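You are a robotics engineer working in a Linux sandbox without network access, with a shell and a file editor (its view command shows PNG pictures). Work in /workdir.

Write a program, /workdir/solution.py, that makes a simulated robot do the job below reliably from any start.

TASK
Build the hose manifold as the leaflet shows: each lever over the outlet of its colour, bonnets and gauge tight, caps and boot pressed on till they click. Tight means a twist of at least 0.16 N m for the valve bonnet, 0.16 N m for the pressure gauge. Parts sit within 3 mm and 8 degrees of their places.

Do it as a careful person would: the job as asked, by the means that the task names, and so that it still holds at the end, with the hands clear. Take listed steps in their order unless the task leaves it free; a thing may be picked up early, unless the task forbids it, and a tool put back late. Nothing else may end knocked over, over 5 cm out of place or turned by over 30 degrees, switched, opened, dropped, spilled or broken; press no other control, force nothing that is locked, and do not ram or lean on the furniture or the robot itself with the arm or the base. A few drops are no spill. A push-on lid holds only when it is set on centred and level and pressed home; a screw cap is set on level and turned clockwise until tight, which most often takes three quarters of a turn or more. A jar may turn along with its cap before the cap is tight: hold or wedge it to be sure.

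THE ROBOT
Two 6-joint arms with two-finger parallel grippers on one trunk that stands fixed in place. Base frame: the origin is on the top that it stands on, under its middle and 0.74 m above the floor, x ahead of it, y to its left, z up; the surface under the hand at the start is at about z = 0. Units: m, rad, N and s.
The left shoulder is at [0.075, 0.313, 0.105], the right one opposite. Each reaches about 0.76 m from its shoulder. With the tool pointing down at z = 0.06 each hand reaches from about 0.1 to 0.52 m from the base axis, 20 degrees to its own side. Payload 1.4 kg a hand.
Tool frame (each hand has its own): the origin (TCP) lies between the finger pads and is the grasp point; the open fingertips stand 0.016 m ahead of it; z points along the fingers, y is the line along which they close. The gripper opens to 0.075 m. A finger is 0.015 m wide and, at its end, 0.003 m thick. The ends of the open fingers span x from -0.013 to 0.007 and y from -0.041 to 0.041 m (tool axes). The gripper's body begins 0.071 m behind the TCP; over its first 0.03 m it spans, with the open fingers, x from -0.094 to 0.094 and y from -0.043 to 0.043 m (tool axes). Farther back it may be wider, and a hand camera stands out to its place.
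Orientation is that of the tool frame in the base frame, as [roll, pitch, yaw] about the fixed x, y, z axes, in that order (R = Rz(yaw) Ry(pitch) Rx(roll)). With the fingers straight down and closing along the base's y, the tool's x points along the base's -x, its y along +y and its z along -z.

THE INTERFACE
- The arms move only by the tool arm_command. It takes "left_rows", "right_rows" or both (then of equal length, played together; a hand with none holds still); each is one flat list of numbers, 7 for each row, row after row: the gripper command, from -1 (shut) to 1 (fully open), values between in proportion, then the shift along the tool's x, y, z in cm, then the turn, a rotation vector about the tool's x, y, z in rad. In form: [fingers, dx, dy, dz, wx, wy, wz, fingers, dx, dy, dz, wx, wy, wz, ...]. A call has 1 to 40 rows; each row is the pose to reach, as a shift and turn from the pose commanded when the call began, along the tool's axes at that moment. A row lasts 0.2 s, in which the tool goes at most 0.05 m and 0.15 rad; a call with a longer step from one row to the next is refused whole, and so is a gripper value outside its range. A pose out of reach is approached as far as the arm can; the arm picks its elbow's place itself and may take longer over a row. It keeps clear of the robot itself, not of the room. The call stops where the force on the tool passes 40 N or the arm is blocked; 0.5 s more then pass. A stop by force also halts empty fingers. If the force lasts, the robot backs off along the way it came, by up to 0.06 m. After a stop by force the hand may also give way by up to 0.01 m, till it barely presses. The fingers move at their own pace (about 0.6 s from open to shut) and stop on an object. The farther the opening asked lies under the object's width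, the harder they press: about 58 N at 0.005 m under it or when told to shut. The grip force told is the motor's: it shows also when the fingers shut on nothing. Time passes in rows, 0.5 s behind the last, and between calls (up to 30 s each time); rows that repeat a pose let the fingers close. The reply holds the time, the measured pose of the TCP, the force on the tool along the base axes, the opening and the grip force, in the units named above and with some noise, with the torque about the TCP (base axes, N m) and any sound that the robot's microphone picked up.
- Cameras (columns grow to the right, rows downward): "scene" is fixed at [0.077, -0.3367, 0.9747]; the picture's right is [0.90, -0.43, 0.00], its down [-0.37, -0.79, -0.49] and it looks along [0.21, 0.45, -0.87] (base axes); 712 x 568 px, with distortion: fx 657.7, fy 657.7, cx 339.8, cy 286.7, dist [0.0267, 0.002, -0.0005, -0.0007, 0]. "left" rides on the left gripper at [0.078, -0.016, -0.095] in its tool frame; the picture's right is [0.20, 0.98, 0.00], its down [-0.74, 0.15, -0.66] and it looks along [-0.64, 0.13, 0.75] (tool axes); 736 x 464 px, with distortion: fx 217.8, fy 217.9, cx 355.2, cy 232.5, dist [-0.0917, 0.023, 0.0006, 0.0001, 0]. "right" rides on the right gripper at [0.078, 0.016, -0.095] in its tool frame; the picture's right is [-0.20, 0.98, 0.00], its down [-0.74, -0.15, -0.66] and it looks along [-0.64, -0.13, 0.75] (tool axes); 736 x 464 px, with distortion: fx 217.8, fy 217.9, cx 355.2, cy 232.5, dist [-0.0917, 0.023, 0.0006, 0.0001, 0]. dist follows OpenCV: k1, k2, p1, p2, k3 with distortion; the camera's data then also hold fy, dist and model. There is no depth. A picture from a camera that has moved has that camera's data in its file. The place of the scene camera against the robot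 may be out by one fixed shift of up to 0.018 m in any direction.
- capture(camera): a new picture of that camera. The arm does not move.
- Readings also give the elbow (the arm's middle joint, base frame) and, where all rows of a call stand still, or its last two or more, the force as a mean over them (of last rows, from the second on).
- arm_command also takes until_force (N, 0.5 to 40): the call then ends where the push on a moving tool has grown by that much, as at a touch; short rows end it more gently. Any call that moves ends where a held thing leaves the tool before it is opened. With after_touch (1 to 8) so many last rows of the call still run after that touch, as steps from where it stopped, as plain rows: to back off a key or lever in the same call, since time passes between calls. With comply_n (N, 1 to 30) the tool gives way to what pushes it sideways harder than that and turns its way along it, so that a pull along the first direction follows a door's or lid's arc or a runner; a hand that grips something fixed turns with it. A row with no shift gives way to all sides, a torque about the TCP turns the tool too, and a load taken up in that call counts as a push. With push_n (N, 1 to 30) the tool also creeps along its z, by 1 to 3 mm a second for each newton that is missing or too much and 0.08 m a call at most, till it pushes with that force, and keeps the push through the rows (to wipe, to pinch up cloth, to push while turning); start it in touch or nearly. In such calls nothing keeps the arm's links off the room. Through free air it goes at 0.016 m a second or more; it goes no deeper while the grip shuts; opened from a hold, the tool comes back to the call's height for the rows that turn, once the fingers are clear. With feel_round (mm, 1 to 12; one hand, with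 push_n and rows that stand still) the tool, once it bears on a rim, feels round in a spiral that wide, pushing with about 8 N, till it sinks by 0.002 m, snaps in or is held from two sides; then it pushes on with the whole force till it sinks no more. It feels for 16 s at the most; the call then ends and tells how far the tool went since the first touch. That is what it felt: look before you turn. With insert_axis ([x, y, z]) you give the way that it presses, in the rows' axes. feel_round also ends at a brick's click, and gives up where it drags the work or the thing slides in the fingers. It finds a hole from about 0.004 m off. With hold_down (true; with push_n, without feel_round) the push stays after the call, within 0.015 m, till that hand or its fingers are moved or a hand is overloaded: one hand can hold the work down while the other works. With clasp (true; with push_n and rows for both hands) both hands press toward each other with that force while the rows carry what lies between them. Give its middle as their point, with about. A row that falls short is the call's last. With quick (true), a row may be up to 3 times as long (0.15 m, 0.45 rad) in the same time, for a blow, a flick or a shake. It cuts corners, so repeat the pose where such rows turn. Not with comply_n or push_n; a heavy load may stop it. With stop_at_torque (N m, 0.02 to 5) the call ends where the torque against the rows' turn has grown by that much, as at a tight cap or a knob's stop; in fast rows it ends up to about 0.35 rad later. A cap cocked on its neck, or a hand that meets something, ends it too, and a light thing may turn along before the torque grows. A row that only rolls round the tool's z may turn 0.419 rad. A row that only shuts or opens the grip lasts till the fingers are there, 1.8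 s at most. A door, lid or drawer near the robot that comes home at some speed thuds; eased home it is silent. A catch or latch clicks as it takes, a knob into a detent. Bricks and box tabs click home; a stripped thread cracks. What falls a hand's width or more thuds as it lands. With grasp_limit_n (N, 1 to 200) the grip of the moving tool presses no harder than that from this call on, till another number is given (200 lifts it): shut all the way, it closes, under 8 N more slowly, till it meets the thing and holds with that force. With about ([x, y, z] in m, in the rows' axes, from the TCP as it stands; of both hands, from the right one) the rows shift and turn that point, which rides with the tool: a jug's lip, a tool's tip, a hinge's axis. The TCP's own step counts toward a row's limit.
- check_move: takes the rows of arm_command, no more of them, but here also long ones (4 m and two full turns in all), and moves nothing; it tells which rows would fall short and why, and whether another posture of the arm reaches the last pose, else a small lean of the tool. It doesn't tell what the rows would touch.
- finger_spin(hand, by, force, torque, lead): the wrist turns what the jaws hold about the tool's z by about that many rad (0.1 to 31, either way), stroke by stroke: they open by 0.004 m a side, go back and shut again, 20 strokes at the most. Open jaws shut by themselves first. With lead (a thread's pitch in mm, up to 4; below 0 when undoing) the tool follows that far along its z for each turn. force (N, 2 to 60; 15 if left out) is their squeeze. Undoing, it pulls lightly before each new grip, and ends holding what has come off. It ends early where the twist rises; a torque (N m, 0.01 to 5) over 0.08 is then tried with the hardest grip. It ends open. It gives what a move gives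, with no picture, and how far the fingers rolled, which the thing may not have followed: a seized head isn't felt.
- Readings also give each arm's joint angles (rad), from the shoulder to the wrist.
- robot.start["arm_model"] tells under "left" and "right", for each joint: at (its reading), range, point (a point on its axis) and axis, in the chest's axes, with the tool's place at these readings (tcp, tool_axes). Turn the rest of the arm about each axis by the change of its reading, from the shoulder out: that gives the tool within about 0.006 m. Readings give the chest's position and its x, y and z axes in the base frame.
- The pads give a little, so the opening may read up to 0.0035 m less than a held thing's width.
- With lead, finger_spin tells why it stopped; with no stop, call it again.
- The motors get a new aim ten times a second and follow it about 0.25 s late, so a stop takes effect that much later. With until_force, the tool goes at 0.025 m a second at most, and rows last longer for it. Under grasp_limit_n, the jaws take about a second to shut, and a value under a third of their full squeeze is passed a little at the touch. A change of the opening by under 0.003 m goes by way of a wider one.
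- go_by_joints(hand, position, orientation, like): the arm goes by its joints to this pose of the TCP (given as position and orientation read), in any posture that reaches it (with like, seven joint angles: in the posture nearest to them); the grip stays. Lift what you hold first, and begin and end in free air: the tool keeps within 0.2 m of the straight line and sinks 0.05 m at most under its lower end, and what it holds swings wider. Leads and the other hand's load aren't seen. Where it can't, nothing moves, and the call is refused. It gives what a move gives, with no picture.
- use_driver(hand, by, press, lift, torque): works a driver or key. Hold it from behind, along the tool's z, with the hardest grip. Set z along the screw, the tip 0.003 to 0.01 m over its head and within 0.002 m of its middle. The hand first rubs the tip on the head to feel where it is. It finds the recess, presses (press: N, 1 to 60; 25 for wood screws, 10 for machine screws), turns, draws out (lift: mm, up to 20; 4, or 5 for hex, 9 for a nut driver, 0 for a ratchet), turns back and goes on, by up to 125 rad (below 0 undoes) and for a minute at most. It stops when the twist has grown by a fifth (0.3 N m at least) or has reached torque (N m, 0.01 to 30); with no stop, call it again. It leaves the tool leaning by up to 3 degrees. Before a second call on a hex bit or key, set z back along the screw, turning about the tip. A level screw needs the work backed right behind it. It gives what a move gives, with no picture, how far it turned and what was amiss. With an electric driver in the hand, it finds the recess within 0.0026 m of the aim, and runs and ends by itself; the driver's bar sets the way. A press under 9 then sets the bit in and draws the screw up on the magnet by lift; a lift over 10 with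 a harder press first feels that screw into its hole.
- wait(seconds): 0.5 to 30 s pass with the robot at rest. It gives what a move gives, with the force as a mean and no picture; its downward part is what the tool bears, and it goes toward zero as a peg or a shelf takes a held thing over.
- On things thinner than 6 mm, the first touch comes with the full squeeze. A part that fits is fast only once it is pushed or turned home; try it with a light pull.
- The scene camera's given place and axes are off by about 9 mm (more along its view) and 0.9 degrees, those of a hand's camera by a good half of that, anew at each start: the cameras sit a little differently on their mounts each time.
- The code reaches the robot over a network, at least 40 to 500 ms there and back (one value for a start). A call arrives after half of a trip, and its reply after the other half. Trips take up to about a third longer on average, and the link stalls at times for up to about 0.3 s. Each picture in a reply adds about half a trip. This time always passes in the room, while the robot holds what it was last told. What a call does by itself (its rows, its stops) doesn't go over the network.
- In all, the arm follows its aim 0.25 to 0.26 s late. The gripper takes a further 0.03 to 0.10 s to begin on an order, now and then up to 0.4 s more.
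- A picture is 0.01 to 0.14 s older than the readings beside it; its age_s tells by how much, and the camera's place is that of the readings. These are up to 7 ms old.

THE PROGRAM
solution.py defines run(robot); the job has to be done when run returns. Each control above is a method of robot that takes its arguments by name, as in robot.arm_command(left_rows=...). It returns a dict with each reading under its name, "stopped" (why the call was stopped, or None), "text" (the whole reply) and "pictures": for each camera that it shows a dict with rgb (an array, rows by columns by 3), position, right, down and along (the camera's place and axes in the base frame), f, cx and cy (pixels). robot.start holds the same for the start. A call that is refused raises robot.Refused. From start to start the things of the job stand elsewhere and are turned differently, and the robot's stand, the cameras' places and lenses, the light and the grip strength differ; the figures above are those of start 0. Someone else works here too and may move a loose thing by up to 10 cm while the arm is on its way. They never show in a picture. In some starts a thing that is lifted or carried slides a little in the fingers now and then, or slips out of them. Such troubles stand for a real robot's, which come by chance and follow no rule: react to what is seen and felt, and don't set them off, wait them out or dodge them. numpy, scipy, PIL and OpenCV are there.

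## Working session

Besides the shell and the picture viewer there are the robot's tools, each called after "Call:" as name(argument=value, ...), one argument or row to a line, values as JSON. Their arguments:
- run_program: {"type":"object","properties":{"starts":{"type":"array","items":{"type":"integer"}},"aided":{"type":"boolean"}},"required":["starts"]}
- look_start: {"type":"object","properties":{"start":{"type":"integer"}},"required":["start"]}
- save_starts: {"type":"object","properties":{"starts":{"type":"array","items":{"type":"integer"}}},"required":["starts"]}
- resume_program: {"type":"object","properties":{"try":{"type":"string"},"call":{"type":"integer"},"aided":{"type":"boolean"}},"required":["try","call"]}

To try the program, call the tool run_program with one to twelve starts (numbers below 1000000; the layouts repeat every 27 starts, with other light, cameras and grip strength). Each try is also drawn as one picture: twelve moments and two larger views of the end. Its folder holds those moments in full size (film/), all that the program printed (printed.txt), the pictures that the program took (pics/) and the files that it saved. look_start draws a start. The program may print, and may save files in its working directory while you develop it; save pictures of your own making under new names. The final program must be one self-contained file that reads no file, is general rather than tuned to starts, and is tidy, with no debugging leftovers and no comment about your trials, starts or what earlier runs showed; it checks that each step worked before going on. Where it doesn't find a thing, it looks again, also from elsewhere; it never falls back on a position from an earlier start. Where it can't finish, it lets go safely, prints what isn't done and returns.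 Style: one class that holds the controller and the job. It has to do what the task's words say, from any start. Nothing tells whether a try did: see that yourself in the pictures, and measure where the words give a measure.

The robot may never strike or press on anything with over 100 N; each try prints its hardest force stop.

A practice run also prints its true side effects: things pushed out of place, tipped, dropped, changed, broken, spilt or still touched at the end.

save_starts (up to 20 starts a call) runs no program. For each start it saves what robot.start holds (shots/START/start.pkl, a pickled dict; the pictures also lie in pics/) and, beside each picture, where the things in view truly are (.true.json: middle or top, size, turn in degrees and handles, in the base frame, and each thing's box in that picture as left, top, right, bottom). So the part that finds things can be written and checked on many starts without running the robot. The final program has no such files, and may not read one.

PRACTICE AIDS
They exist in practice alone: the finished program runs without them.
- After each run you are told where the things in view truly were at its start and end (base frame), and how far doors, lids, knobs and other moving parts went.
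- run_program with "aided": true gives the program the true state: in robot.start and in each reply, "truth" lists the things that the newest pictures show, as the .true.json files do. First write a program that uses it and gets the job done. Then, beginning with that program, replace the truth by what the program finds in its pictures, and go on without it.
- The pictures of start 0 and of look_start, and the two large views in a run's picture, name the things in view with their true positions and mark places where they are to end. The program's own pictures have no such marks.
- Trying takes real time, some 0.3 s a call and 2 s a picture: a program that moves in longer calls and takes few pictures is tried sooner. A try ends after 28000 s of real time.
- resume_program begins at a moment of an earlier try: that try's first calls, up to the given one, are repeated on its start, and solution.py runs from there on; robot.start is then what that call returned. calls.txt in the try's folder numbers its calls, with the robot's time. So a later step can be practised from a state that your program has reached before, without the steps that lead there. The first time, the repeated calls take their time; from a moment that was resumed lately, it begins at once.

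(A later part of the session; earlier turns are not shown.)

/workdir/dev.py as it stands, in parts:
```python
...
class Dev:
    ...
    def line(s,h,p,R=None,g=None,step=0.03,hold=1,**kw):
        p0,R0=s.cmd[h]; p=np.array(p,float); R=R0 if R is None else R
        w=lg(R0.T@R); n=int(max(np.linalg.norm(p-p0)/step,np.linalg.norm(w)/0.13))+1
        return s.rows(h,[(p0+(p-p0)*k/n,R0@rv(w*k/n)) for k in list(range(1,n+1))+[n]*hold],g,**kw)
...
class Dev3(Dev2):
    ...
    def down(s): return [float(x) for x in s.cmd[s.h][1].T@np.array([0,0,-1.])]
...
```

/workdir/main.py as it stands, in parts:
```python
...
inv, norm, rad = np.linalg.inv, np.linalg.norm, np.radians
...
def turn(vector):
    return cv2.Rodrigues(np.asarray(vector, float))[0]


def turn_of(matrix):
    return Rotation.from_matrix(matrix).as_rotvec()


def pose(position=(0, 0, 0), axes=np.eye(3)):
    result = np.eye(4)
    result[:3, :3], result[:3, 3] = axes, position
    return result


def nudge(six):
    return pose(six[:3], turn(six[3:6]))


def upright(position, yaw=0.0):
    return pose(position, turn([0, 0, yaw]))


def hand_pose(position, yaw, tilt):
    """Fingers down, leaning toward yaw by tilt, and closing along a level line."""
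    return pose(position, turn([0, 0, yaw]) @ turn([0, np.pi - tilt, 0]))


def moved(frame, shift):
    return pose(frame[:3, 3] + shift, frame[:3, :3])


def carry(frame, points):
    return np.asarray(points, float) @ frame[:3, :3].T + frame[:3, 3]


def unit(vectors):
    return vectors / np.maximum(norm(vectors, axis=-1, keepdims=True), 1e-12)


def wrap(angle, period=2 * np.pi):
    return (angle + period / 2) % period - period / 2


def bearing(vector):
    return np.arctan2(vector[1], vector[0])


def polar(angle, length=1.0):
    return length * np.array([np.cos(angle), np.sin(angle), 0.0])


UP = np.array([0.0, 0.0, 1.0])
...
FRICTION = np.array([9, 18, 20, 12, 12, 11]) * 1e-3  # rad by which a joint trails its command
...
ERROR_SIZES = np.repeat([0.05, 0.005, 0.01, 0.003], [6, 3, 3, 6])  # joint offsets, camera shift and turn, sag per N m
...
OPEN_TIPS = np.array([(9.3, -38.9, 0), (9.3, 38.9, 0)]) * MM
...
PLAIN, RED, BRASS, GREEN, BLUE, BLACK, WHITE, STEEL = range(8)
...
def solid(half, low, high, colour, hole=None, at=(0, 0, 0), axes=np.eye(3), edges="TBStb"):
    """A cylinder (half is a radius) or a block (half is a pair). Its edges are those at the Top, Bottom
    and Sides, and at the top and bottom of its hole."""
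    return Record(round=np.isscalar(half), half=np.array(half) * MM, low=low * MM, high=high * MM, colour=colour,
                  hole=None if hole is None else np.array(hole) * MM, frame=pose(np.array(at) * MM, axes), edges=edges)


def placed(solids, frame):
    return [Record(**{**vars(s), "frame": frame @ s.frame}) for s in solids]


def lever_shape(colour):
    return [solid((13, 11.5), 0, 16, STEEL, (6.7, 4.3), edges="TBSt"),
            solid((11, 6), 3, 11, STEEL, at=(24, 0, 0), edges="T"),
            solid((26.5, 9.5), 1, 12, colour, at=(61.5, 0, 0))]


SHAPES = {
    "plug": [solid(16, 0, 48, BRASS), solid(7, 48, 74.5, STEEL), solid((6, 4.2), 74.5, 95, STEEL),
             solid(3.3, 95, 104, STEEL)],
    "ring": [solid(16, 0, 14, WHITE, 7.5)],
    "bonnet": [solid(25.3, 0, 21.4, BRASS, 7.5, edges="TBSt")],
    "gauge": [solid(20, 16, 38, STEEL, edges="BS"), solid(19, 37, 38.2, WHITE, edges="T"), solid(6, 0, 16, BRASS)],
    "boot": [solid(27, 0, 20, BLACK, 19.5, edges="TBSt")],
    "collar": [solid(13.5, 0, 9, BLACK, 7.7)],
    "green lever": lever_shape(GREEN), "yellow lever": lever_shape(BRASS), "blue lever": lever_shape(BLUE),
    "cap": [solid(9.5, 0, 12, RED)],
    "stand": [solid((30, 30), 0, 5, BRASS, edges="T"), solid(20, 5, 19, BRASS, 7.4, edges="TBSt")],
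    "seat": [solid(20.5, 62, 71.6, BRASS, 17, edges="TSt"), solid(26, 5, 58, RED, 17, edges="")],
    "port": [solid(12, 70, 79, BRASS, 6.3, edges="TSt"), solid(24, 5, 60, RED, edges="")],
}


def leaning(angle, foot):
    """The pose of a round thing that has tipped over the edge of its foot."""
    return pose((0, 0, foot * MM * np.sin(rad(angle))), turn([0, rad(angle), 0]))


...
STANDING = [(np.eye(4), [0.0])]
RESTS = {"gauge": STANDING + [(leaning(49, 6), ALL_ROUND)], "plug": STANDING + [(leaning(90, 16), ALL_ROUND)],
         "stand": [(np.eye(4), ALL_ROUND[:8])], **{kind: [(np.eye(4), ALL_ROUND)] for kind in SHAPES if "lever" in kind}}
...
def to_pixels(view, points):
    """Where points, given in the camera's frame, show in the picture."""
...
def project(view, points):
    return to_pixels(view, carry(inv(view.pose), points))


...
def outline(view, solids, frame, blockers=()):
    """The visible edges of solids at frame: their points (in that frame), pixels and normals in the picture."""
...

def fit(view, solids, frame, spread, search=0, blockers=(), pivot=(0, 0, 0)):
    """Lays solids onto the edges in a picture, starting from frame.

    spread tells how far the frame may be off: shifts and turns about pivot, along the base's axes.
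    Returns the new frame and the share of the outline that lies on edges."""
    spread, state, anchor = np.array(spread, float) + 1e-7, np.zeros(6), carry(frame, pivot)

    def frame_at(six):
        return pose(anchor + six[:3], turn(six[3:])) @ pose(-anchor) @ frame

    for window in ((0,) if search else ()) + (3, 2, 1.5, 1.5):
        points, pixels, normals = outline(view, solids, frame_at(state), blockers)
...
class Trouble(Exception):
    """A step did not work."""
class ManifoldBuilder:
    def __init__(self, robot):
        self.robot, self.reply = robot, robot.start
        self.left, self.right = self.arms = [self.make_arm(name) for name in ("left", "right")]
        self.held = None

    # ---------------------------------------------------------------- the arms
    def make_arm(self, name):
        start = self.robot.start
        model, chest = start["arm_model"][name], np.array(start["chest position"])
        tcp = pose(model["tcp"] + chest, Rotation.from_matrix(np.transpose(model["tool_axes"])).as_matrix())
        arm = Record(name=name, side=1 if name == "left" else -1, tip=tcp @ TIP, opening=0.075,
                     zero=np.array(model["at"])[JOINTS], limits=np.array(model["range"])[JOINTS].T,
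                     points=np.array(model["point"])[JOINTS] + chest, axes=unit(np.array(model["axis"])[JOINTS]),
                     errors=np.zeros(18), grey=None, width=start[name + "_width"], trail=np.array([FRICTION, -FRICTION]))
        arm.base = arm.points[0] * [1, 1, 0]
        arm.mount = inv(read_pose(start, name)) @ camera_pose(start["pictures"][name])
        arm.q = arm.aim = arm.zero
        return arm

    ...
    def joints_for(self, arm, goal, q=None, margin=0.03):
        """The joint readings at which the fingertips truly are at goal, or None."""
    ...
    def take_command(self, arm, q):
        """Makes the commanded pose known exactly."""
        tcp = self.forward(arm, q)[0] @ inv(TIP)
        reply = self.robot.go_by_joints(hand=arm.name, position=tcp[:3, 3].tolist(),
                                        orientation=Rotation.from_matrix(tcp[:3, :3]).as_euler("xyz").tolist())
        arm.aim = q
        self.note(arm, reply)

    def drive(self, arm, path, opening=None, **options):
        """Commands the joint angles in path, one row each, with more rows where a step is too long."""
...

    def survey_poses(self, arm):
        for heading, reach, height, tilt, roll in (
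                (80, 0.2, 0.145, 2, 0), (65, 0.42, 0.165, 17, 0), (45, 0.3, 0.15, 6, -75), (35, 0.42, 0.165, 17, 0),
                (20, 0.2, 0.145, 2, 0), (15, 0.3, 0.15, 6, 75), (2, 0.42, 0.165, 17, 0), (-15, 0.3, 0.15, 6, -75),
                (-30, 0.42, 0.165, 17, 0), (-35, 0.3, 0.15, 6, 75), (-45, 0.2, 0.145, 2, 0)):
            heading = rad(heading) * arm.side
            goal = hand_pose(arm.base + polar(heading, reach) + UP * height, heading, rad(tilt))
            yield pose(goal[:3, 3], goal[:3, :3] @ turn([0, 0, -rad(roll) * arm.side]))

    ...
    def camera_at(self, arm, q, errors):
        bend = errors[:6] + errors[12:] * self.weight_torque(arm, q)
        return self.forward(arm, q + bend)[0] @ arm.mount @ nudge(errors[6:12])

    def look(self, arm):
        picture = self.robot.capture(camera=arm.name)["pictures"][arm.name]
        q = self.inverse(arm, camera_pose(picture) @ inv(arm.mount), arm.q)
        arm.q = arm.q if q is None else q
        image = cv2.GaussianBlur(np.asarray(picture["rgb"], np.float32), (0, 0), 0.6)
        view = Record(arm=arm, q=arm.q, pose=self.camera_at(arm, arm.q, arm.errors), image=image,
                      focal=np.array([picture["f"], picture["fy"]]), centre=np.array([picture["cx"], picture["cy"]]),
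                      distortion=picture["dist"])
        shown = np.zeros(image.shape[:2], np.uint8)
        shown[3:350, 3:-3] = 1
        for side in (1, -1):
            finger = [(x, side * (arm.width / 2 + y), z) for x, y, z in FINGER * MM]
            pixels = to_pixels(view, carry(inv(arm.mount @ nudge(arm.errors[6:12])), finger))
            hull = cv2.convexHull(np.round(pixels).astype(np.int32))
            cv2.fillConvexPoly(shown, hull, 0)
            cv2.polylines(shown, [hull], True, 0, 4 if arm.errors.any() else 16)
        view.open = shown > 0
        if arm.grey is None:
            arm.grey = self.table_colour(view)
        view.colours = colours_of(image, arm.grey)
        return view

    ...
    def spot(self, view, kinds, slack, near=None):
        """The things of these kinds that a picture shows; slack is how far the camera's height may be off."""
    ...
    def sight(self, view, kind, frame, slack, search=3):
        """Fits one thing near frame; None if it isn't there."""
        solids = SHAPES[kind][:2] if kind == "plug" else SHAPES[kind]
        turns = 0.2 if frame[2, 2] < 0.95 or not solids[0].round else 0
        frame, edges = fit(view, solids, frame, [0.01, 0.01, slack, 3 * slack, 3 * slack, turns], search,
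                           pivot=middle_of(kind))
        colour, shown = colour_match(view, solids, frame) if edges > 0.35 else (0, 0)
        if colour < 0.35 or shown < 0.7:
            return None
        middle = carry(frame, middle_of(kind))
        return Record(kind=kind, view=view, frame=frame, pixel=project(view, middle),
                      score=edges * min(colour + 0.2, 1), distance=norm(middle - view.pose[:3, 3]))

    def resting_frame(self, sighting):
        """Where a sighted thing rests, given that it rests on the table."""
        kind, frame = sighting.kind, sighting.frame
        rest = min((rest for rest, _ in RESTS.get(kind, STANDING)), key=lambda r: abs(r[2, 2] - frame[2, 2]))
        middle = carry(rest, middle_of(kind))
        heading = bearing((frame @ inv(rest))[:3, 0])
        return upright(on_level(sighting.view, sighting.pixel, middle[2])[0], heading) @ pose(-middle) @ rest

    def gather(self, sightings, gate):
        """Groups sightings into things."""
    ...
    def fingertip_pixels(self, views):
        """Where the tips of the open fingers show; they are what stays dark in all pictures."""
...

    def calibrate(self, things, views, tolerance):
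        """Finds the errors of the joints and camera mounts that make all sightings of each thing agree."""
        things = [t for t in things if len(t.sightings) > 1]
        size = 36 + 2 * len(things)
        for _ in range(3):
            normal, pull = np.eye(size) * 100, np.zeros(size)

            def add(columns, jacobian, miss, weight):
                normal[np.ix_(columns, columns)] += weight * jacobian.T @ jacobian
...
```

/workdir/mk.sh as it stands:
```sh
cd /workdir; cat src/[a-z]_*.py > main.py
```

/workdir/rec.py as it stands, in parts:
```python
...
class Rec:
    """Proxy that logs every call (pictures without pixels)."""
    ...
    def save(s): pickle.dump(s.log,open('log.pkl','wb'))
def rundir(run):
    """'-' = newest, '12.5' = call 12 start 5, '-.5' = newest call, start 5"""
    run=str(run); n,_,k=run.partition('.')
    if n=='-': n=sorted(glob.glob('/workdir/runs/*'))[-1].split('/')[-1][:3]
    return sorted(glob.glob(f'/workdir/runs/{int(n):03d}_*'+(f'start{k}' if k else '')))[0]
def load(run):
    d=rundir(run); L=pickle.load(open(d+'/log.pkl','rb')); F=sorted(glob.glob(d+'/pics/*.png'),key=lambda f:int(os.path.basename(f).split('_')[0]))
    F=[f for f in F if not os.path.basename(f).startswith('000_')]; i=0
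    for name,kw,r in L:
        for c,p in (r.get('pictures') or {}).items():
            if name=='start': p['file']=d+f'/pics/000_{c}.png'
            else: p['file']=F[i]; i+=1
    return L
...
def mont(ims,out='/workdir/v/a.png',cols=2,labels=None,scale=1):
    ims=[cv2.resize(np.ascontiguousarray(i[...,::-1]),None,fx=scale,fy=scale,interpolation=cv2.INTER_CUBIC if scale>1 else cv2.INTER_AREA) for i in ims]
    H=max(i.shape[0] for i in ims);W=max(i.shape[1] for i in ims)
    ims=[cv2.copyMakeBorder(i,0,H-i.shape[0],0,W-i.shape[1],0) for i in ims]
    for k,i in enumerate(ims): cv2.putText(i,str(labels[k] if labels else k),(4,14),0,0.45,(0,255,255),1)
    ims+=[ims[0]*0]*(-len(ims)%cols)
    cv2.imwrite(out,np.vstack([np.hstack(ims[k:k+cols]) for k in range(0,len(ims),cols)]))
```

View /workdir/v/a.png

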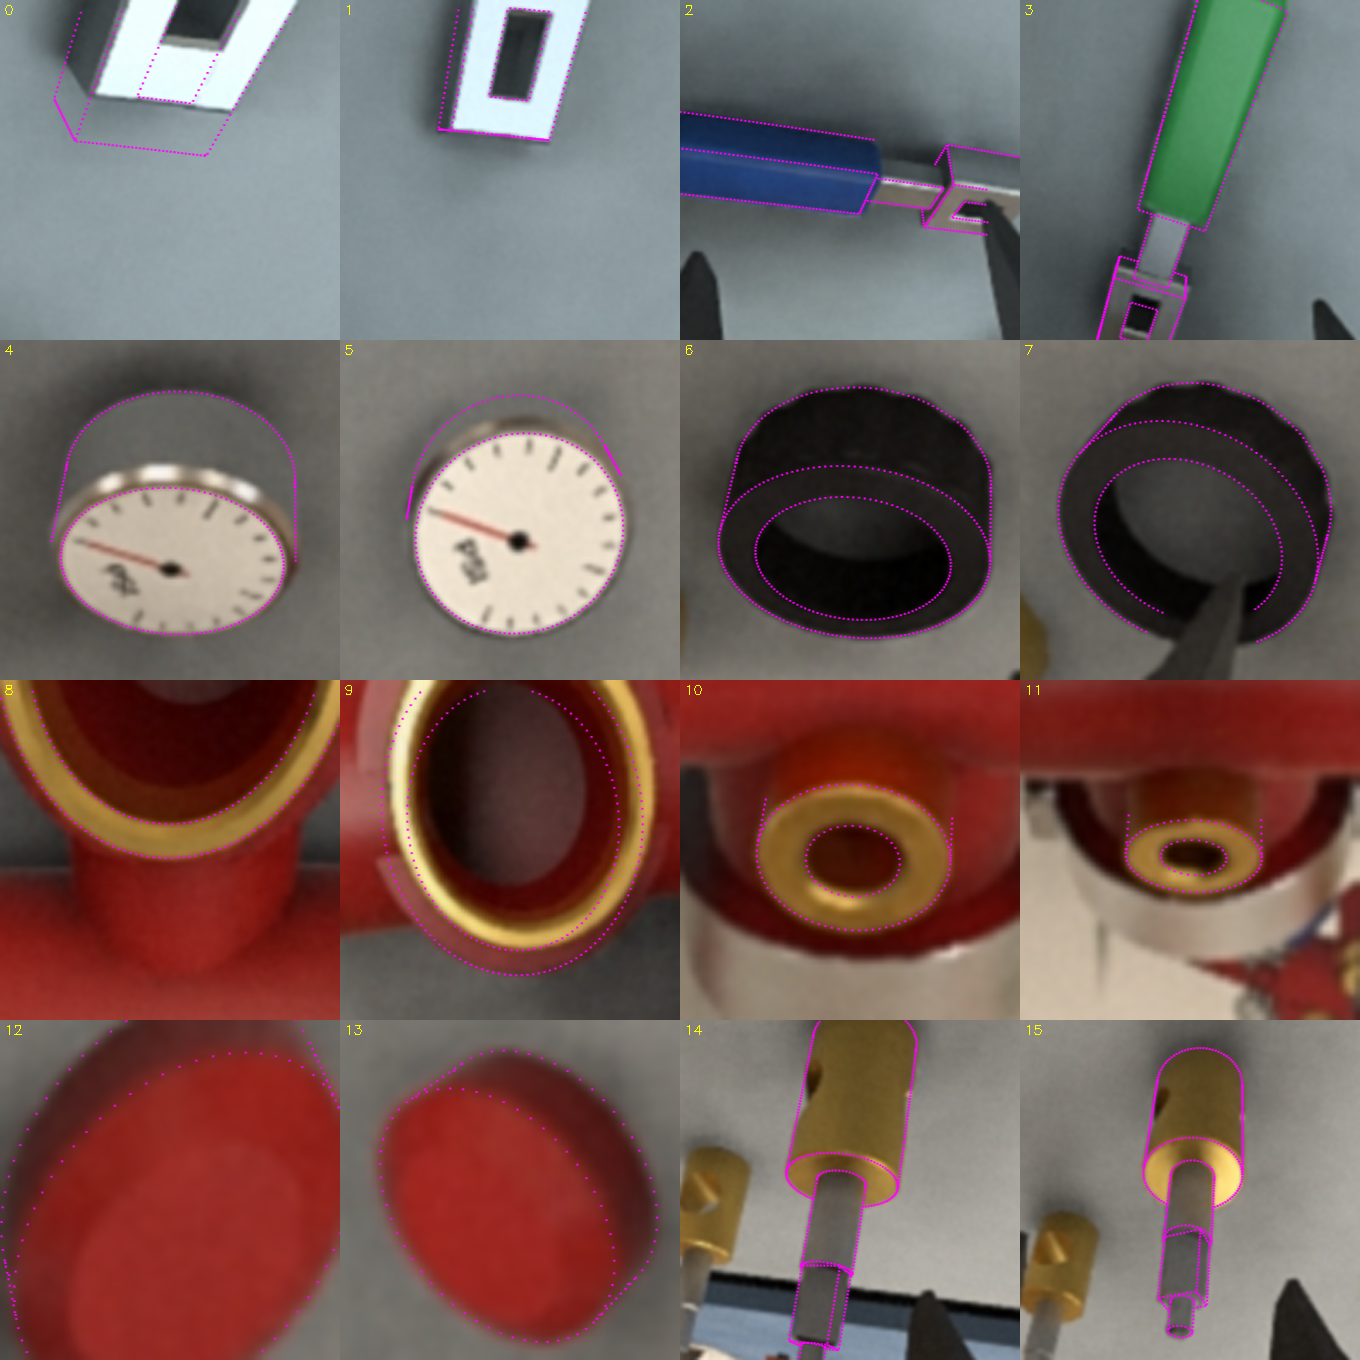

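```bash
cd /workdir; python3 - <<'EOF'
s=open('src/b_shapes.py').read()
a=s.index('def lever_shape'); b=s.index('def leaning')
s=s[:a]+'''def lever_shape(colour):
    return [solid((13, 10.8), 0, 14.3, STEEL, (6.7, 4.2), edges="TBSt"),
            solid((10.5, 5.3), 3, 11.1, STEEL, at=(23.5, 0, 0), edges="T"),
            solid((26.4, 9.4), 1.2, 13, colour, at=(60.3, 0, 0), edges="TB")]


SHAPES = {
    "plug": [solid(16, 0, 47.6, BRASS), solid(7, 47.6, 74, STEEL), solid((5.65, 3.8), 74, 95, STEEL),
             solid(3.25, 95, 104, STEEL)],
    "ring": [solid(16, 0, 14, WHITE, 7.5)],
    "bonnet": [solid(25.3, 0, 21.4, BRASS, 7.5, edges="TBSt")],
    "gauge": [solid(21.7, 17, 37, STEEL, edges="BS"), solid(19.7, 36, 37.3, WHITE, edges="T"), solid(6, 0, 17, BRASS)],
    "boot": [solid(27, 0, 19.8, BLACK, 19.6, edges="TBSt")],
    "collar": [solid(13.5, 0, 9, BLACK, 7.7)],
    "green lever": lever_shape(GREEN), "yellow lever": lever_shape(BRASS), "blue lever": lever_shape(BLUE),
    "cap": [solid(9.5, 0, 9.5, RED), solid(6.5, 9.5, 13, RED, edges="")],
    "stand": [solid((30, 30), 0, 5, BRASS, edges="T"), solid(20, 5, 19, BRASS, 7.4, edges="TBSt")],
    "seat": [solid(20.4, 61, 72, BRASS, 16.6, edges="TSt"), solid(26, 5, 58, RED, 17, edges="")],
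    "port": [solid(13, 76, 79.4, BRASS, 6.4, edges="Tt"), solid(24, 5, 60, RED, edges="")],
}


'''+s[b:]
s=s.replace("leaning(49, 6)","leaning(47, 6)")
s=s.replace('''def fit(view, solids, frame, spread, search=0, blockers=(), pivot=(0, 0, 0)):''','''def fit(view, solids, frame, spread, search=0, blockers=(), pivot=(0, 0, 0), axes=np.eye(3)):''')
s=s.replace("shifts and turns about pivot, along the base's axes.","shifts along axes, and turns about the base's axes at pivot.")
s=s.replace("return pose(anchor + six[:3], turn(six[3:]))","return pose(anchor + axes @ six[:3], turn(six[3:]))")
open('src/b_shapes.py','w').write(s)

s=open('src/c_motion.py').read()
s=s.replace("trail=np.array([FRICTION, -FRICTION])","lead=np.array([FRICTION, -FRICTION])")
s=s[:s.index('    def survey_poses')]
s=s.replace("        self.held = None\n","        self.shots, self.marks, self.things = [], [], []\n        self.held = None\n")
s+='''    def lead_for(self, arm, change):
        """How far the command must be ahead for the joints to move by change; a joint that is to stay gets none."""
        return arm.lead.mean(0) + np.clip(change / 0.002, -1, 1) * (arm.lead[0] - arm.lead[1]) / 2

    def follow(self, arm, path, opening=None, free=True, rest=1):
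        """Moves the joints along path, allowing for their friction, and learns that friction if the way is free."""
        before = [arm.q, *path]
        changes = [q - before[max(i - 1, 0)] for i, q in enumerate(path)]
        aims = [np.clip(q + self.lead_for(arm, change), *(arm.limits + [[0.003], [-0.003]]))
                for q, change in zip(path, changes)]
        start = arm.q
        arrived = self.drive(arm, aims + aims[-1:] * rest, opening)
        if free and arrived:
            for joint in np.flatnonzero((abs(changes[-1]) > 0.002) & (abs(arm.q - start) > 0.002)):
                way = int(changes[-1][joint] < 0)
                arm.lead[way, joint] += 0.35 * np.clip((arm.aim - arm.q)[joint] - arm.lead[way, joint], -0.012, 0.012)
        return arrived

    def line_to(self, arm, goal, step):
        start = self.tip(arm)
        shift, twist = goal[:3, 3] - start[:3, 3], turn_of(goal[:3, :3] @ start[:3, :3].T)
        count = int(max(norm(shift) / step, norm(twist) / 0.1)) + 1
        return [pose(start[:3, 3] + shift * part, turn(twist * part) @ start[:3, :3])
                for part in np.arange(1, count + 1) / count]

    def joint_path(self, arm, poses, q=None):
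        path = []
        for goal in poses:
            q = self.joints_for(arm, goal, q, margin=0.005)
            if q is None:
                raise Trouble("a place is out of reach")
            path.append(q)
        return path

    def glide(self, arm, goal, step=0.015, **options):
        """Moves the fingertips in a straight line."""
        return self.follow(arm, self.joint_path(arm, self.line_to(arm, goal, step), arm.q), **options)

    def steer(self, arm, goal, tolerance, joints=(3, 4), point=(0, 0, 0), tries=8):
        """Brings a point of the hand to goal with a few joints, while friction holds the others still.

        The two wrist joints move it over the table, the shoulder moves it up and down."""
        joints, ways = list(joints), [0, 1] * (3 in joints) + [2] * (1 in joints)
        extra = np.zeros(6)
        for _ in range(tries):
            here = carry(self.tip(arm), point)
            miss = (goal - here)[ways]
            if norm(miss) < tolerance:
                return True
            jacobian = self.jacobian(arm, arm.q + arm.errors[:6], here)[np.ix_(ways, joints)]
            change = np.zeros(6)
            change[joints] = np.linalg.solve(jacobian, miss)
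            change[joints] *= abs(change[joints]) * norm(jacobian, axis=0) > 0.55 * tolerance
            extra *= extra * change > 0
            start, lead = arm.q, self.lead_for(arm, np.sign(change))
            self.drive(arm, [start + 0.8 * change + lead - 0.1 * FRICTION * np.sign(change) + extra])
            extra += np.sign(change) * 0.002 * (abs(arm.q - start) < 0.6 * abs(change))
        return norm((goal - carry(self.tip(arm), point))[ways]) < tolerance

    def dip(self, arm, depth, rows=2):
        """Lowers (or lifts) the hand by the shoulder alone, which hardly moves it sideways; returns how far it sank."""
        height, change = self.tip(arm)[2, 3], np.zeros(6)
        change[1] = -depth / self.jacobian(arm, arm.q)[2, 1]
        lead = self.lead_for(arm, np.sign(change))
        self.drive(arm, [arm.q + lead + change * (row + 1) / rows for row in range(rows)])
        return height - self.tip(arm)[2, 3]

    def set_jaws(self, arm, opening, **options):
        self.drive(arm, [arm.q + self.lead_for(arm, np.zeros(6))] * 3, opening, **options)

    def polar_path(self, arm, start, goal):
        """Poses from start to goal that swing round the arm's base."""
        ends = []
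        for end in (start, goal):
            heading = bearing(end[:3, 3] - arm.base)
            ends.append((heading, inv(upright(arm.base, heading)) @ end))
        (first, one), (last, other) = ends
        twist = turn_of(other[:3, :3] @ one[:3, :3].T)
        rolls = [wrap(bearing(end[:3, 1]) - np.pi / 2) for end in (one, other)]
        levels = [turn([0, 0, -roll]) @ end[:3, :3] for roll, end in zip(rolls, (one, other))]
        twist = turn_of(levels[1] @ levels[0].T)
        count = int(max((abs(last - first) * 0.5 + norm(other[:3, 3] - one[:3, 3])) / 0.04,
                        (abs(last - first) + abs(rolls[1] - rolls[0]) + norm(twist)) / 0.13)) + 1
        return [upright(arm.base, first + (last - first) * part) @ pose(
            one[:3, 3] + (other[:3, 3] - one[:3, 3]) * part,
            turn([0, 0, rolls[0] + (rolls[1] - rolls[0]) * part]) @ turn(twist * part) @ levels[0])
            for part in np.arange(1, count + 1) / count]
'''
s=s.replace("        twist = turn_of(other[:3, :3] @ one[:3, :3].T)\n        rolls","        rolls")
open('src/c_motion.py','w').write(s)

s=open('src/d_see.py').read()
a=s.index('    def calibrate('); 
s=s[:a]+'''    def calibrate(self, marks, tolerance, rounds=3):
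        """Finds the errors of the joints and camera mounts that make all sightings of each mark agree."""
        marks = [mark for mark in marks if len(mark.sightings) > 1]
        size = 36 + 2 * len(marks)
        for _ in range(rounds):
            normal, pull = np.eye(size) * 10, np.zeros(size)

            def add(columns, jacobian, miss, weight):
                normal[np.ix_(columns, columns)] += weight * jacobian.T @ jacobian
                pull[columns] += weight * jacobian.T @ miss

            for index, mark in enumerate(marks):
                for s in mark.sightings:
                    if s.jacobian is None:
                        points = [carry(inv(s.view.pose), mark.middle + 1e-5 * e) for e in np.eye(3)[[0, 1]]]
                        pixels = to_pixels(s.view, np.array([carry(v, mark.middle) for v in self.varied(s.view)] + points))
                        s.jacobian = (pixels - project(s.view, mark.middle)).T / 1e-5
                    columns = np.r_[np.arange(18) + 18 * (s.view.arm is self.right), 36 + 2 * index + np.arange(2)]
                    miss, noise = s.pixel - project(s.view, mark.middle), np.hypot(0.6, 0.12 / s.distance)
                    add(columns, s.jacobian, miss, (s.score / noise) ** 2 / (1 + (norm(miss) / noise / tolerance) ** 2))
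            for index, arm in enumerate(self.arms):
                view, columns = next(v for v in self.shots if v.arm is arm), np.arange(18) + 18 * index
                tips = [to_pixels(view, carry(inv(arm.mount @ nudge(arm.errors[6:12] + 1e-5 * e)), OPEN_TIPS)).ravel()
                        for e in np.eye(7)[:, 1:]]
                add(columns[6:12], (np.array(tips[1:]) - tips[0]).T / 1e-5, arm.tip_pixels.ravel() - tips[0], 3.0)
                add(columns, np.diag(1 / ERROR_SIZES), -arm.errors / ERROR_SIZES, 1.0)
            step = np.linalg.solve(normal, pull)
            for index, arm in enumerate(self.arms):
                arm.errors = arm.errors + step[18 * index:18 * index + 18]
            for mark, shift in zip(marks, step[36:].reshape(-1, 2)):
                mark.middle, mark.frame = mark.middle + [*shift, 0], moved(mark.frame, [*shift, 0])
            for view in self.shots:
                view.pose = self.camera_at(view.arm, view.q, view.arm.errors)

    def varied(self, view):
        """The base frame as the camera sees it, with each error of the arm changed a little."""
        if view.varied is None or view.varied[0] is not view.pose:
            view.varied = view.pose, [inv(self.camera_at(view.arm, view.q, view.arm.errors + 1e-5 * e)) for e in np.eye(18)]
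        return view.varied[1]

    def map_table(self, views):
        """Calibrates the arms from these pictures and lists the things in them, the surest first."""
        self.shots += views
        sightings = [s for view in views for s in self.spot(view, SHAPES, 0.012) if s.score > 0.45]
        for gate, tolerance, distance in ((0.03, 12, 0.36), (0.02, 5, 0.45), (0.01, 2.5, 0.6)):
            self.calibrate(self.gather([s for s in sightings if s.distance < distance], gate), tolerance)
        sightings = [s for view in views for s in self.spot(view, SHAPES, 0.002) if s.score > 0.4]
        things = self.gather(sightings, 0.006)
        self.calibrate(things, 1.5)
        for thing in things:
            thing.support = sum(s.score ** 2 for s in thing.sightings)
        return sorted(things, key=lambda t: -t.support)

    def refresh(self, view):
        """Sights the known things in a new picture and calibrates further; returns those that it showed."""
        seen = []
        for thing in self.things:
            from_camera = carry(inv(view.pose), thing.middle)
            if norm(from_camera) > 0.33 or unit(from_camera)[2] < 0.55:
                continue
            sighting = self.sight(view, thing.kind, thing.frame, 0.002, search=6)
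            if sighting and sighting.score > 0.45 and norm((self.resting_frame(sighting) - thing.frame)[:3, 3]) < 0.007:
                thing.sightings.append(sighting)
                seen.append(thing)
        if seen:
            self.shots.append(view)
            self.calibrate(self.marks, 1.5, rounds=2)
        return seen
'''
s=s.replace("score=edges * min(colour + 0.2, 1), distance","jacobian=None,\n                      score=edges * min(colour + 0.2, 1), distance").replace("pixel=project(view, middle),\n                      jacobian=None,","pixel=project(view, middle), jacobian=None,")
s=s.replace("distortion=picture[\"dist\"])","distortion=picture[\"dist\"], varied=None)")
open('src/d_see.py','w').write(s)
EOF
cat > src/e_job.py <<'EOF'

    # ---------------------------------------------------------------- the survey

    def survey(self):
        views = []
        for arm in self.arms:
            self.take_command(arm, arm.q)
            heading = bearing(self.tip(arm)[:3, 3] - arm.base)
            self.glide(arm, hand_pose(arm.base + polar(heading, 0.3) + UP * 0.17, heading, rad(14)), 0.03)
        for arm in (self.right, self.left):
            for heading, reach, height, tilt, roll in LOOKOUTS[arm.name]:
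                goal = hand_pose(arm.base + polar(rad(heading), reach) + UP * height, rad(heading), rad(tilt))
                q = self.joints_for(arm, goal @ upright((0, 0, 0), -rad(roll)))
                self.drive(arm, [q, q])
                views.append(self.look(arm))
            arm.tip_pixels = self.fingertip_pixels([view for view in views if view.arm is arm])
        found = self.map_table(views)
        for kind in SHAPES:
            self.things += [t for t in found if t.kind == kind][:3 if kind in TRIPLE else 1]
        self.marks = list(self.things)

    def fly(self, arm, goal, opening=None, height=0.15):
        start = self.tip(arm)
        over = [pose([*end[:2, 3], max(height, end[2, 3])], end[:3, :3]) for end in (start, goal)]
        poses = self.polar_path(arm, start, over[0]) + self.polar_path(arm, *over) + self.polar_path(arm, over[1], goal)
        path, q = [], arm.q
        for goal in poses:
            for _ in range(12):
                found = self.joints_for(arm, goal, q)
                if found is not None:
                    break
                goal = pose(goal[:3, 3], turn(polar(bearing(goal[:3, 3] - arm.base) - np.pi / 2, rad(3))) @ goal[:3, :3])
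            else:
                raise Trouble("a place is out of reach")
            q = found
            path.append(q)
        self.follow(arm, path, opening, rest=2)

    def pick(self, arm, thing, yaw, tilt):
        kind = thing.kind.split()[-1]
        width, height = GRIPS[kind]

        def grasp(above=0.0):
            return hand_pose(carry(thing.frame, (0, 0, height)) + UP * above, yaw, tilt)

        top = max(s.high for s in SHAPES[thing.kind])
        for above in (0.085, 0.025):
            if above > 0.05:
                self.fly(arm, grasp(above), min(width + 0.028, 0.075))
            else:
                self.glide(arm, grasp(above), rest=2)
            view = self.look(arm)
            seen = any(t is thing for t in self.refresh(view))
            self.say("  pick look", seen, thing.frame[:3, 3], "tip miss", self.tip(arm)[:3, 3] - grasp(above)[:3, 3]) #D
            if seen:
                frame = self.resting_frame(thing.sightings[-1])
                self.say("    local", frame[:3, 3] - thing.frame[:3, 3], "depth z", thing.sightings[-1].frame[2, 3]) #D
        self.things = [t for t in self.things if t is not thing]
        thing = Record(kind=thing.kind, frame=frame)
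        self.glide(arm, grasp(0.001), 0.01)
        self.steer(arm, grasp()[:3, 3], 0.0012, joints=(1, 3, 4), tries=4)
        self.say("  at grasp", self.tip(arm)[:3, 3] - grasp()[:3, 3]) #D
        in_hand = inv(self.tip(arm)) @ thing.frame
        self.set_jaws(arm, 0)
        in_hand[1, 3] = 0
        self.held = Record(kind=thing.kind, frame=in_hand, width=arm.width)
        self.glide(arm, moved(self.tip(arm), UP * 0.03), rest=2)
        self.say("  width", arm.width, in_hand[:3, 3]) #D
        self.see_held(self.look(arm), depth=0.001)

    def see_held(self, view, depth=0.0, blockers=(), level=None):
        """Fits the held thing anew. Its distance from the camera shows badly, so that changes only by about depth."""
        tip = self.tip(view.arm)
        frame, solids = tip @ self.held.frame, SHAPES[self.held.kind]
        ray = unit(frame[:3, 3] - view.pose[:3, 3])
        across = unit(np.cross(ray, UP))
        axes = np.c_[across, np.cross(ray, across), ray]
        frame, score = fit(view, solids, frame, [0.001, 0.001, depth, 0.02, 0.02, 0.03 * ("lever" in self.held.kind)], 4,
                           blockers, axes=axes)
        self.say("    held %.2f" % score, (inv(tip) @ frame)[:3, 3], "axis", frame[:2, 2]) #D
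        self.show(view, solids, frame, blockers) #D
        if score > 0.4:
            self.held.frame = inv(tip) @ frame
        return score

    def aim_at(self, arm, target, level=None):
        """Looks at the held thing and at its place. With level, the thing is known to bear on that height."""
        view = self.look(arm)
        self.see_held(view, blockers=placed(target.solids, target.frame))
        held = self.tip(arm) @ self.held.frame
        frame, score = fit(view, target.solids, target.frame, [0.002, 0.002, 0, *target.play], 5,
                           placed(SHAPES[self.held.kind], held), pivot=target.pivot)
        self.show(view, target.solids, frame, placed(SHAPES[self.held.kind], held)) #D
        if score > 0.4:
            target.frame = frame
        if level is not None:
            ray = held[:3, 3] - view.pose[:3, 3]
            self.say("    depth fix %.1f" % (1000 * (level - held[2, 3]))) #D
            held = moved(held, ray * np.clip(level - held[2, 3], -0.003, 0.003) / ray[2])
            self.held.frame = inv(self.tip(arm)) @ held
        self.say("    target %.2f" % score, frame[:3, 3], frame[:2, 2], "miss", carry(inv(target.frame), held[:3, 3])) #D

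    def held_foot(self, arm):
        return carry(self.tip(arm), self.held.frame[:3, 3])

    def enter(self, arm, target, level, tries=10):
        """Works the held thing's foot down past an edge at the height level, peck by peck."""
        touching = False
        for attempt in range(tries):
            self.aim_at(arm, target, level if touching else None)
            foot = self.held.frame[:3, 3]
            goal = carry(target.frame, (0, 0, level - target.frame[2, 3]))
            for _ in range(4):
                gap = self.held_foot(arm)[2] - level
                if 0.0008 < gap < 0.005:
                    break
                self.dip(arm, gap - 0.003)
            jacobian = self.jacobian(arm, arm.q, self.held_foot(arm))
            drift = jacobian[:3, 1] / jacobian[2, 1] * (self.held_foot(arm)[2] - level)
            calls = len(self.robot.log) #D
            self.steer(arm, goal + drift, 0.0003, point=foot)
            self.say("   hover", self.held_foot(arm) - goal - drift * [1, 1, 0], "calls", len(self.robot.log) - calls) #D
            self.dip(arm, self.held_foot(arm)[2] - level + 0.006, rows=4)
            self.say("   peck", attempt, self.held_foot(arm) - goal, "lag", arm.aim - arm.q) #D
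            if self.held_foot(arm)[2] < level - 0.003:
                return True
            touching = True
        return False
EOF
cat >> src/a_head.py <<'EOF'
TRIPLE = ("plug", "ring", "bonnet", "collar", "cap", "seat")
# Width across the grip, and height of the fingertips over the part's foot.
GRIPS = {"plug": (0.014, 0.053), "ring": (0.032, 0.006), "bonnet": (0.051, 0.008), "gauge": (0.043, 0.022),
         "boot": (0.054, 0.007), "collar": (0.027, 0.004), "lever": (0.022, 0.005), "cap": (0.019, 0.004)}
# Places to look from: heading, reach, height, tilt, roll (degrees and m).
LOOKOUTS = {
    "right": [(30, 0.3, 0.16, 10, 0), (45, 0.42, 0.165, 17, 0), (60, 0.22, 0.145, 2, 0), (40, 0.3, 0.15, 6, 75),
              (20, 0.36, 0.24, 28, 0), (12, 0.43, 0.16, 17, 0), (5, 0.3, 0.15, 6, 75), (25, 0.33, 0.145, 6, -70),
              (-12, 0.36, 0.15, 12, 0), (0, 0.18, 0.14, 2, 0)],
    "left": [(-45, 0.22, 0.145, 2, 0), (-35, 0.3, 0.15, 6, 75), (-30, 0.42, 0.165, 17, 0), (-15, 0.3, 0.15, 6, -75),
             (-8, 0.33, 0.24, 28, 0), (2, 0.42, 0.165, 17, 0), (15, 0.3, 0.15, 6, 75), (15, 0.18, 0.14, 2, 0),
             (35, 0.44, 0.16, 20, 0), (45, 0.3, 0.15, 6, -75), (45, 0.33, 0.24, 28, 0), (65, 0.42, 0.165, 17, 0),
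             (75, 0.2, 0.145, 2, 0)],
}
EOF
cat >> rec.py <<'EOF'
def devclass(Base):
    import main
    class D(Base):
        def say(s,*a):
            f=lambda x: '['+' '.join('%.1f'%(1000*k) for k in x)+']' if isinstance(x,np.ndarray) else '%.4g'%x if isinstance(x,float) else str(x)
            print(len(s.robot.log)+s.__dict__.get('base',0)-1,*map(f,a),file=OUT,flush=True)
        def show(s,view,solids,frame,blockers=()):
            SHOW.append((len(s.robot.log)-1,main.outline(view,solids,frame,blockers)[1].astype(np.float32)))
        def keep(s,tag):
            for v in s.shots: v.image=v.colours=v.open=None
            d={k:v for k,v in s.__dict__.items() if k!='robot'}; d['base']=len(s.robot.log)+s.__dict__.get('base',0)-1
            pickle.dump(d,open(f'state_{tag}.pkl','wb')); s.say('== checkpoint',tag)
        def truth(s,name):
            T=[t for t in s.robot.log[-1][2].get('truth') or [] if name in t['name']]; p=s.tip(s.left)[:3,3]
            if T: t=min(T,key=lambda t:np.linalg.norm(t['centre']-p)); s.say('    TRUTH',name,t['centre'],t.get('yaw'),t.get('tilt'),t['foot_top_z'])
    return D
SHOW=[]; OUT=None
def start(robot,state=None):
    global OUT
    import main
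    OUT=open('out.txt','w'); robot=Rec(robot); D=devclass(main.ManifoldBuilder)
    if state is None: return D(robot)
    b=D.__new__(D); b.__dict__.update(pickle.load(open(rundir(state[0])+f'/state_{state[1]}.pkl','rb'))); b.robot=robot; return b
def finish(b):
    b.robot.save(); pickle.dump(SHOW,open('show.pkl','wb'))
EOF
cat > sh.py <<'EOF'
"""sh.py RUN 'expr over capture numbers (default all with overlays)' [half] [cols] [full]"""
from rec import *
L=load(sys.argv[1]); S=pickle.load(open(rundir(sys.argv[1])+'/show.pkl','rb')); C=[i for i,x in enumerate(L) if x[0]=='capture']
base=int(open(rundir(sys.argv[1])+'/out.txt').readline().split()[0]) if 0 else 0
K=eval(sys.argv[2]) if len(sys.argv)>2 else sorted({i for i,_ in S}); h=int(sys.argv[3]) if len(sys.argv)>3 else 70; cols=int(sys.argv[4]) if len(sys.argv)>4 else 5; ims=[]
K=[min(C,key=lambda c:abs(c-k)) for k in K]
for i in K:
    im=pixels(list(L[i][2]['pictures'].values())[0])['rgb']; P=[p for j,p in S if j==i and len(p)]
    if h==0: x=y=0; sc=1400/cols/736
    else:
        c=(P[0].max(0)+P[0].min(0))/2 if P else (360,195); x=int(np.clip(c[0]-h,0,736-2*h)); y=int(np.clip(c[1]-h,0,464-2*h)); im=im[y:y+2*h,x:x+2*h]; sc=700/cols/h
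    im=cv2.resize(im,None,fx=sc,fy=sc,interpolation=cv2.INTER_CUBIC)
    for k,px in enumerate(P):
        for p in px: cv2.circle(im,tuple(int(k) for k in np.round(((p-[x,y]+.5)*sc-.5)*16)),6,[(255,0,255),(0,255,255),(0,255,0)][k%3],-1,cv2.LINE_AA,4)
    ims.append(im)
mont(ims,cols=cols,labels=K)
EOF
sh mk.sh; cat > solution.py <<'EOF'
import sys; sys.path.insert(0,'/workdir')
from main import *
import rec
def run(robot):
    b=rec.start(robot); a=b.left
    try:
        b.survey(); b.say([(t.kind,t.middle.round(3).tolist()) for t in b.things if t.kind in('seat','port','gauge')]); b.keep('survey')
        seats=sorted([t for t in b.things if t.kind=='seat'],key=lambda t:-t.middle[1])
        plug=min([t for t in b.things if t.kind=='plug'],key=lambda t:norm(t.middle-a.base))
        az=lambda p:bearing(p-a.base); T=rad(16)
        b.pick(a,plug,az(plug.middle),T); b.truth('plug')
        S=seats[0].frame[:3,3]
        b.fly(a,hand_pose(S+UP*(0.072+0.012+0.053),az(S),T))
        t=Record(solids=SHAPES['seat'],frame=seats[0].frame,play=(0,0,0),pivot=(0,0,0.072))
        ok=b.enter(a,t,0.072); b.say('entered',ok)
        if ok:
            b.glide(a,moved(b.tip(a),-UP*0.035),0.006,free=False); b.say(b.held_foot(a),a.aim-a.q); b.look(a); b.truth('plug')
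            b.set_jaws(a,0.025); b.glide(a,moved(b.tip(a),UP*0.05)); b.look(a); b.truth('plug'); b.keep('plug')
    finally: rec.finish(b)
EOF
```

```text
(no output)
```

Call:
run_program(
  starts=[0],
  aided=true,
)

```text
start 0: the program ran to its end; ended at 137 s after 76 calls; force stops 0; side effects: wt plug0 is still touched; picture: runs/013_start0/film.png
truly, at the start (base frame, m): manifold body middle [0.476, 0.174, 0.04], turned -87.0 degrees; valve plug middle [0.176, 0.573, 0.052], turned 69.0 degrees; gland ring middle [0.437, 0.579, 0.007], turned 124.0 degrees; spacer collar middle [0.436, -0.189, 0.005], turned -149.0 degrees; valve lever middle [0.222, -0.122, 0.008], turned -69.0 degrees; valve plug middle [0.251, 0.652, 0.052], turned -1.0 degrees; gland ring middle [0.318, 0.483, 0.007], turned 70.0 degrees; spacer collar middle [0.248, -0.268, 0.005], turned -165.0 degrees; valve lever middle [0.521, -0.196, 0.008], turned 142.0 degrees; valve plug middle [0.598, 0.52, 0.052], turned -126.0 degrees; gland ring middle [0.548, 0.399, 0.007], turned 88.0 degrees; spacer collar middle [0.222, -0.209, 0.005], turned 43.0 degrees; valve lever middle [0.358, -0.106, 0.008], turned 10.0 degrees; valve bonnet middle [0.24, 0.378, 0.011], turned 92.0 degrees; stem cap middle [0.226, 0.185, 0.007], turned -16.0 degrees; valve bonnet middle [0.474, 0.449, 0.011], turned 129.0 degrees
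truly, at the end (base frame, m): manifold body middle [0.476, 0.174, 0.04], turned -87.0 degrees; valve plug middle [0.47, 0.264, 0.148], turned 11.0 degrees; gland ring middle [0.437, 0.579, 0.007], turned 124.0 degrees; spacer collar middle [0.436, -0.189, 0.005], turned -149.0 degrees; valve lever middle [0.222, -0.122, 0.008], turned -69.0 degrees; gland ring middle [0.318, 0.483, 0.007], turned 70.0 degrees; spacer collar middle [0.248, -0.268, 0.005], turned -165.0 degrees; valve lever middle [0.521, -0.196, 0.008], turned 142.0 degrees; valve plug middle [0.598, 0.52, 0.052], turned -126.0 degrees; gland ring middle [0.548, 0.399, 0.007], turned 88.0 degrees; spacer collar middle [0.222, -0.209, 0.005], turned 43.0 degrees; valve lever middle [0.358, -0.106, 0.008], turned 10.0 degrees; valve bonnet middle [0.24, 0.378, 0.011], turned 92.0 degrees; stem cap middle [0.226, 0.185, 0.007], turned -16.0 degrees; valve bonnet middle [0.474, 0.449, 0.011], turned 129.0 degrees; stem cap middle [0.194, 0.034, 0.007], turned -19.0 degrees
```

```bash
cd /workdir; cat runs/013*/out.txt; python3 sh.py -
```

```text
50 [('gauge', [0.259, 0.122, 0.037]), ('seat', [0.444, 0.068, 0.066]), ('seat', [0.437, 0.258, 0.066]), ('seat', [0.441, 0.162, 0.066]), ('port', [0.523, 0.167, 0.078])]
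50 == checkpoint survey
52   pick look True [176.9 567.1 0.0] tip miss [-2.4 -3.0 -2.7]
52     local [0.5 -0.1 -0.0] depth z -0.001873
54   pick look True [177.3 567.4 0.0] tip miss [-1.2 -2.1 -3.6]
54     local [1.1 0.8 -0.0] depth z -0.0007242
56   at grasp [-0.5 -0.4 -1.0]
58   width 0.0304 [13.6 0.0 50.2]
59     held 0.38 [15.0 1.1 50.4] axis [25.6 20.6]
59     TRUTH plug [0.174, 0.572, 0.076] 77 12 [0.021, 0.13]
61     held 0.40 [14.5 0.6 50.5] axis [26.5 -5.0]
61     target 0.57 [437.6 257.2 0.0] [0.0 -0.0] miss [-6.7 -2.9 77.6]
70    hover [1.4 -0.7 5.1] calls 8
71    peck 0 [0.9 -0.1 -3.8] lag [0.6 19.1 -7.6 -1.7 -0.5 1.9]
71 entered True
72 [467.6 254.0 50.4] [0.8 17.6 43.6 44.7 1.1 0.0]
73     TRUTH plug [0.473, 0.264, 0.104] 11 50 [0.056, 0.152]
76     TRUTH plug [0.47, 0.264, 0.148] 11 51 [0.101, 0.196]
76 == checkpoint plug
```

```bash
cd /workdir; python3 sh.py - '[53,55,59,61]' 70 4; python3 -c "
import pickle,numpy as np
from rec import *
d=pickle.load(open(rundir('-')+'/state_plug.pkl','rb'))
for a in d['arms']: print(np.degrees(a.errors[:6]).round(2),(a.errors[6:9]*1000).round(1),np.degrees(a.errors[9:12]).round(2),(a.errors[12:]*1000).round(1),a.tip_pixels.ravel(),a.lead*1000)
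X=pickle.load(open('c6.pkl','rb'))[0]
for h in X: x=X[h];print(np.degrees(x[:6]).round(2),(x[6:9]*1000).round(1),np.degrees(x[9:12]).round(2),(x[12:]*100).round(1))
"
```

```text
[ 0.36 -1.16  0.36  0.38 -2.15  2.84] [-2.9 -4.2 -4.3] [-0.15 -0.16 -0.01] [ 0.   1.3 -0.5  5.9  3.1  0.1] [301.0474 200.     421.0013 220.75  ] [[  7.8292  11.9098   9.6427  11.9786  10.8242  11.29  ]
 [ -8.8194 -19.1267 -28.6477 -14.032  -12.     -10.3546]]
[-0.41 -1.68  0.79  2.12  0.47 -2.9 ] [ 4.3 -4.1  4.7] [-0.33 -0.3   0.04] [ 0.   2.6  0.7  6.7  2.2 -0. ] [286.1079 219.5    414.8736 196.75  ] [[  8.5384  18.      22.2317  12.      11.0692  11.    ]
 [ -9.     -17.5867 -20.     -14.7623 -12.      -9.6881]]
[-1.11 -0.62  0.1  -0.7  -2.2   2.07] [-4.9 -2.2 -7.3] [-0.16  0.19 -0.31] [ 0.   0.5  2.2  5.8 -3.4  3.3]
[ 0.07  4.44  0.69  0.71  0.24 -2.1 ] [ 0.3 -0.2 -3.8] [-1.27 -0.44 -0.63] [ 0.  -4.6 -3.9  0.4 -0.8 -0.2]
```

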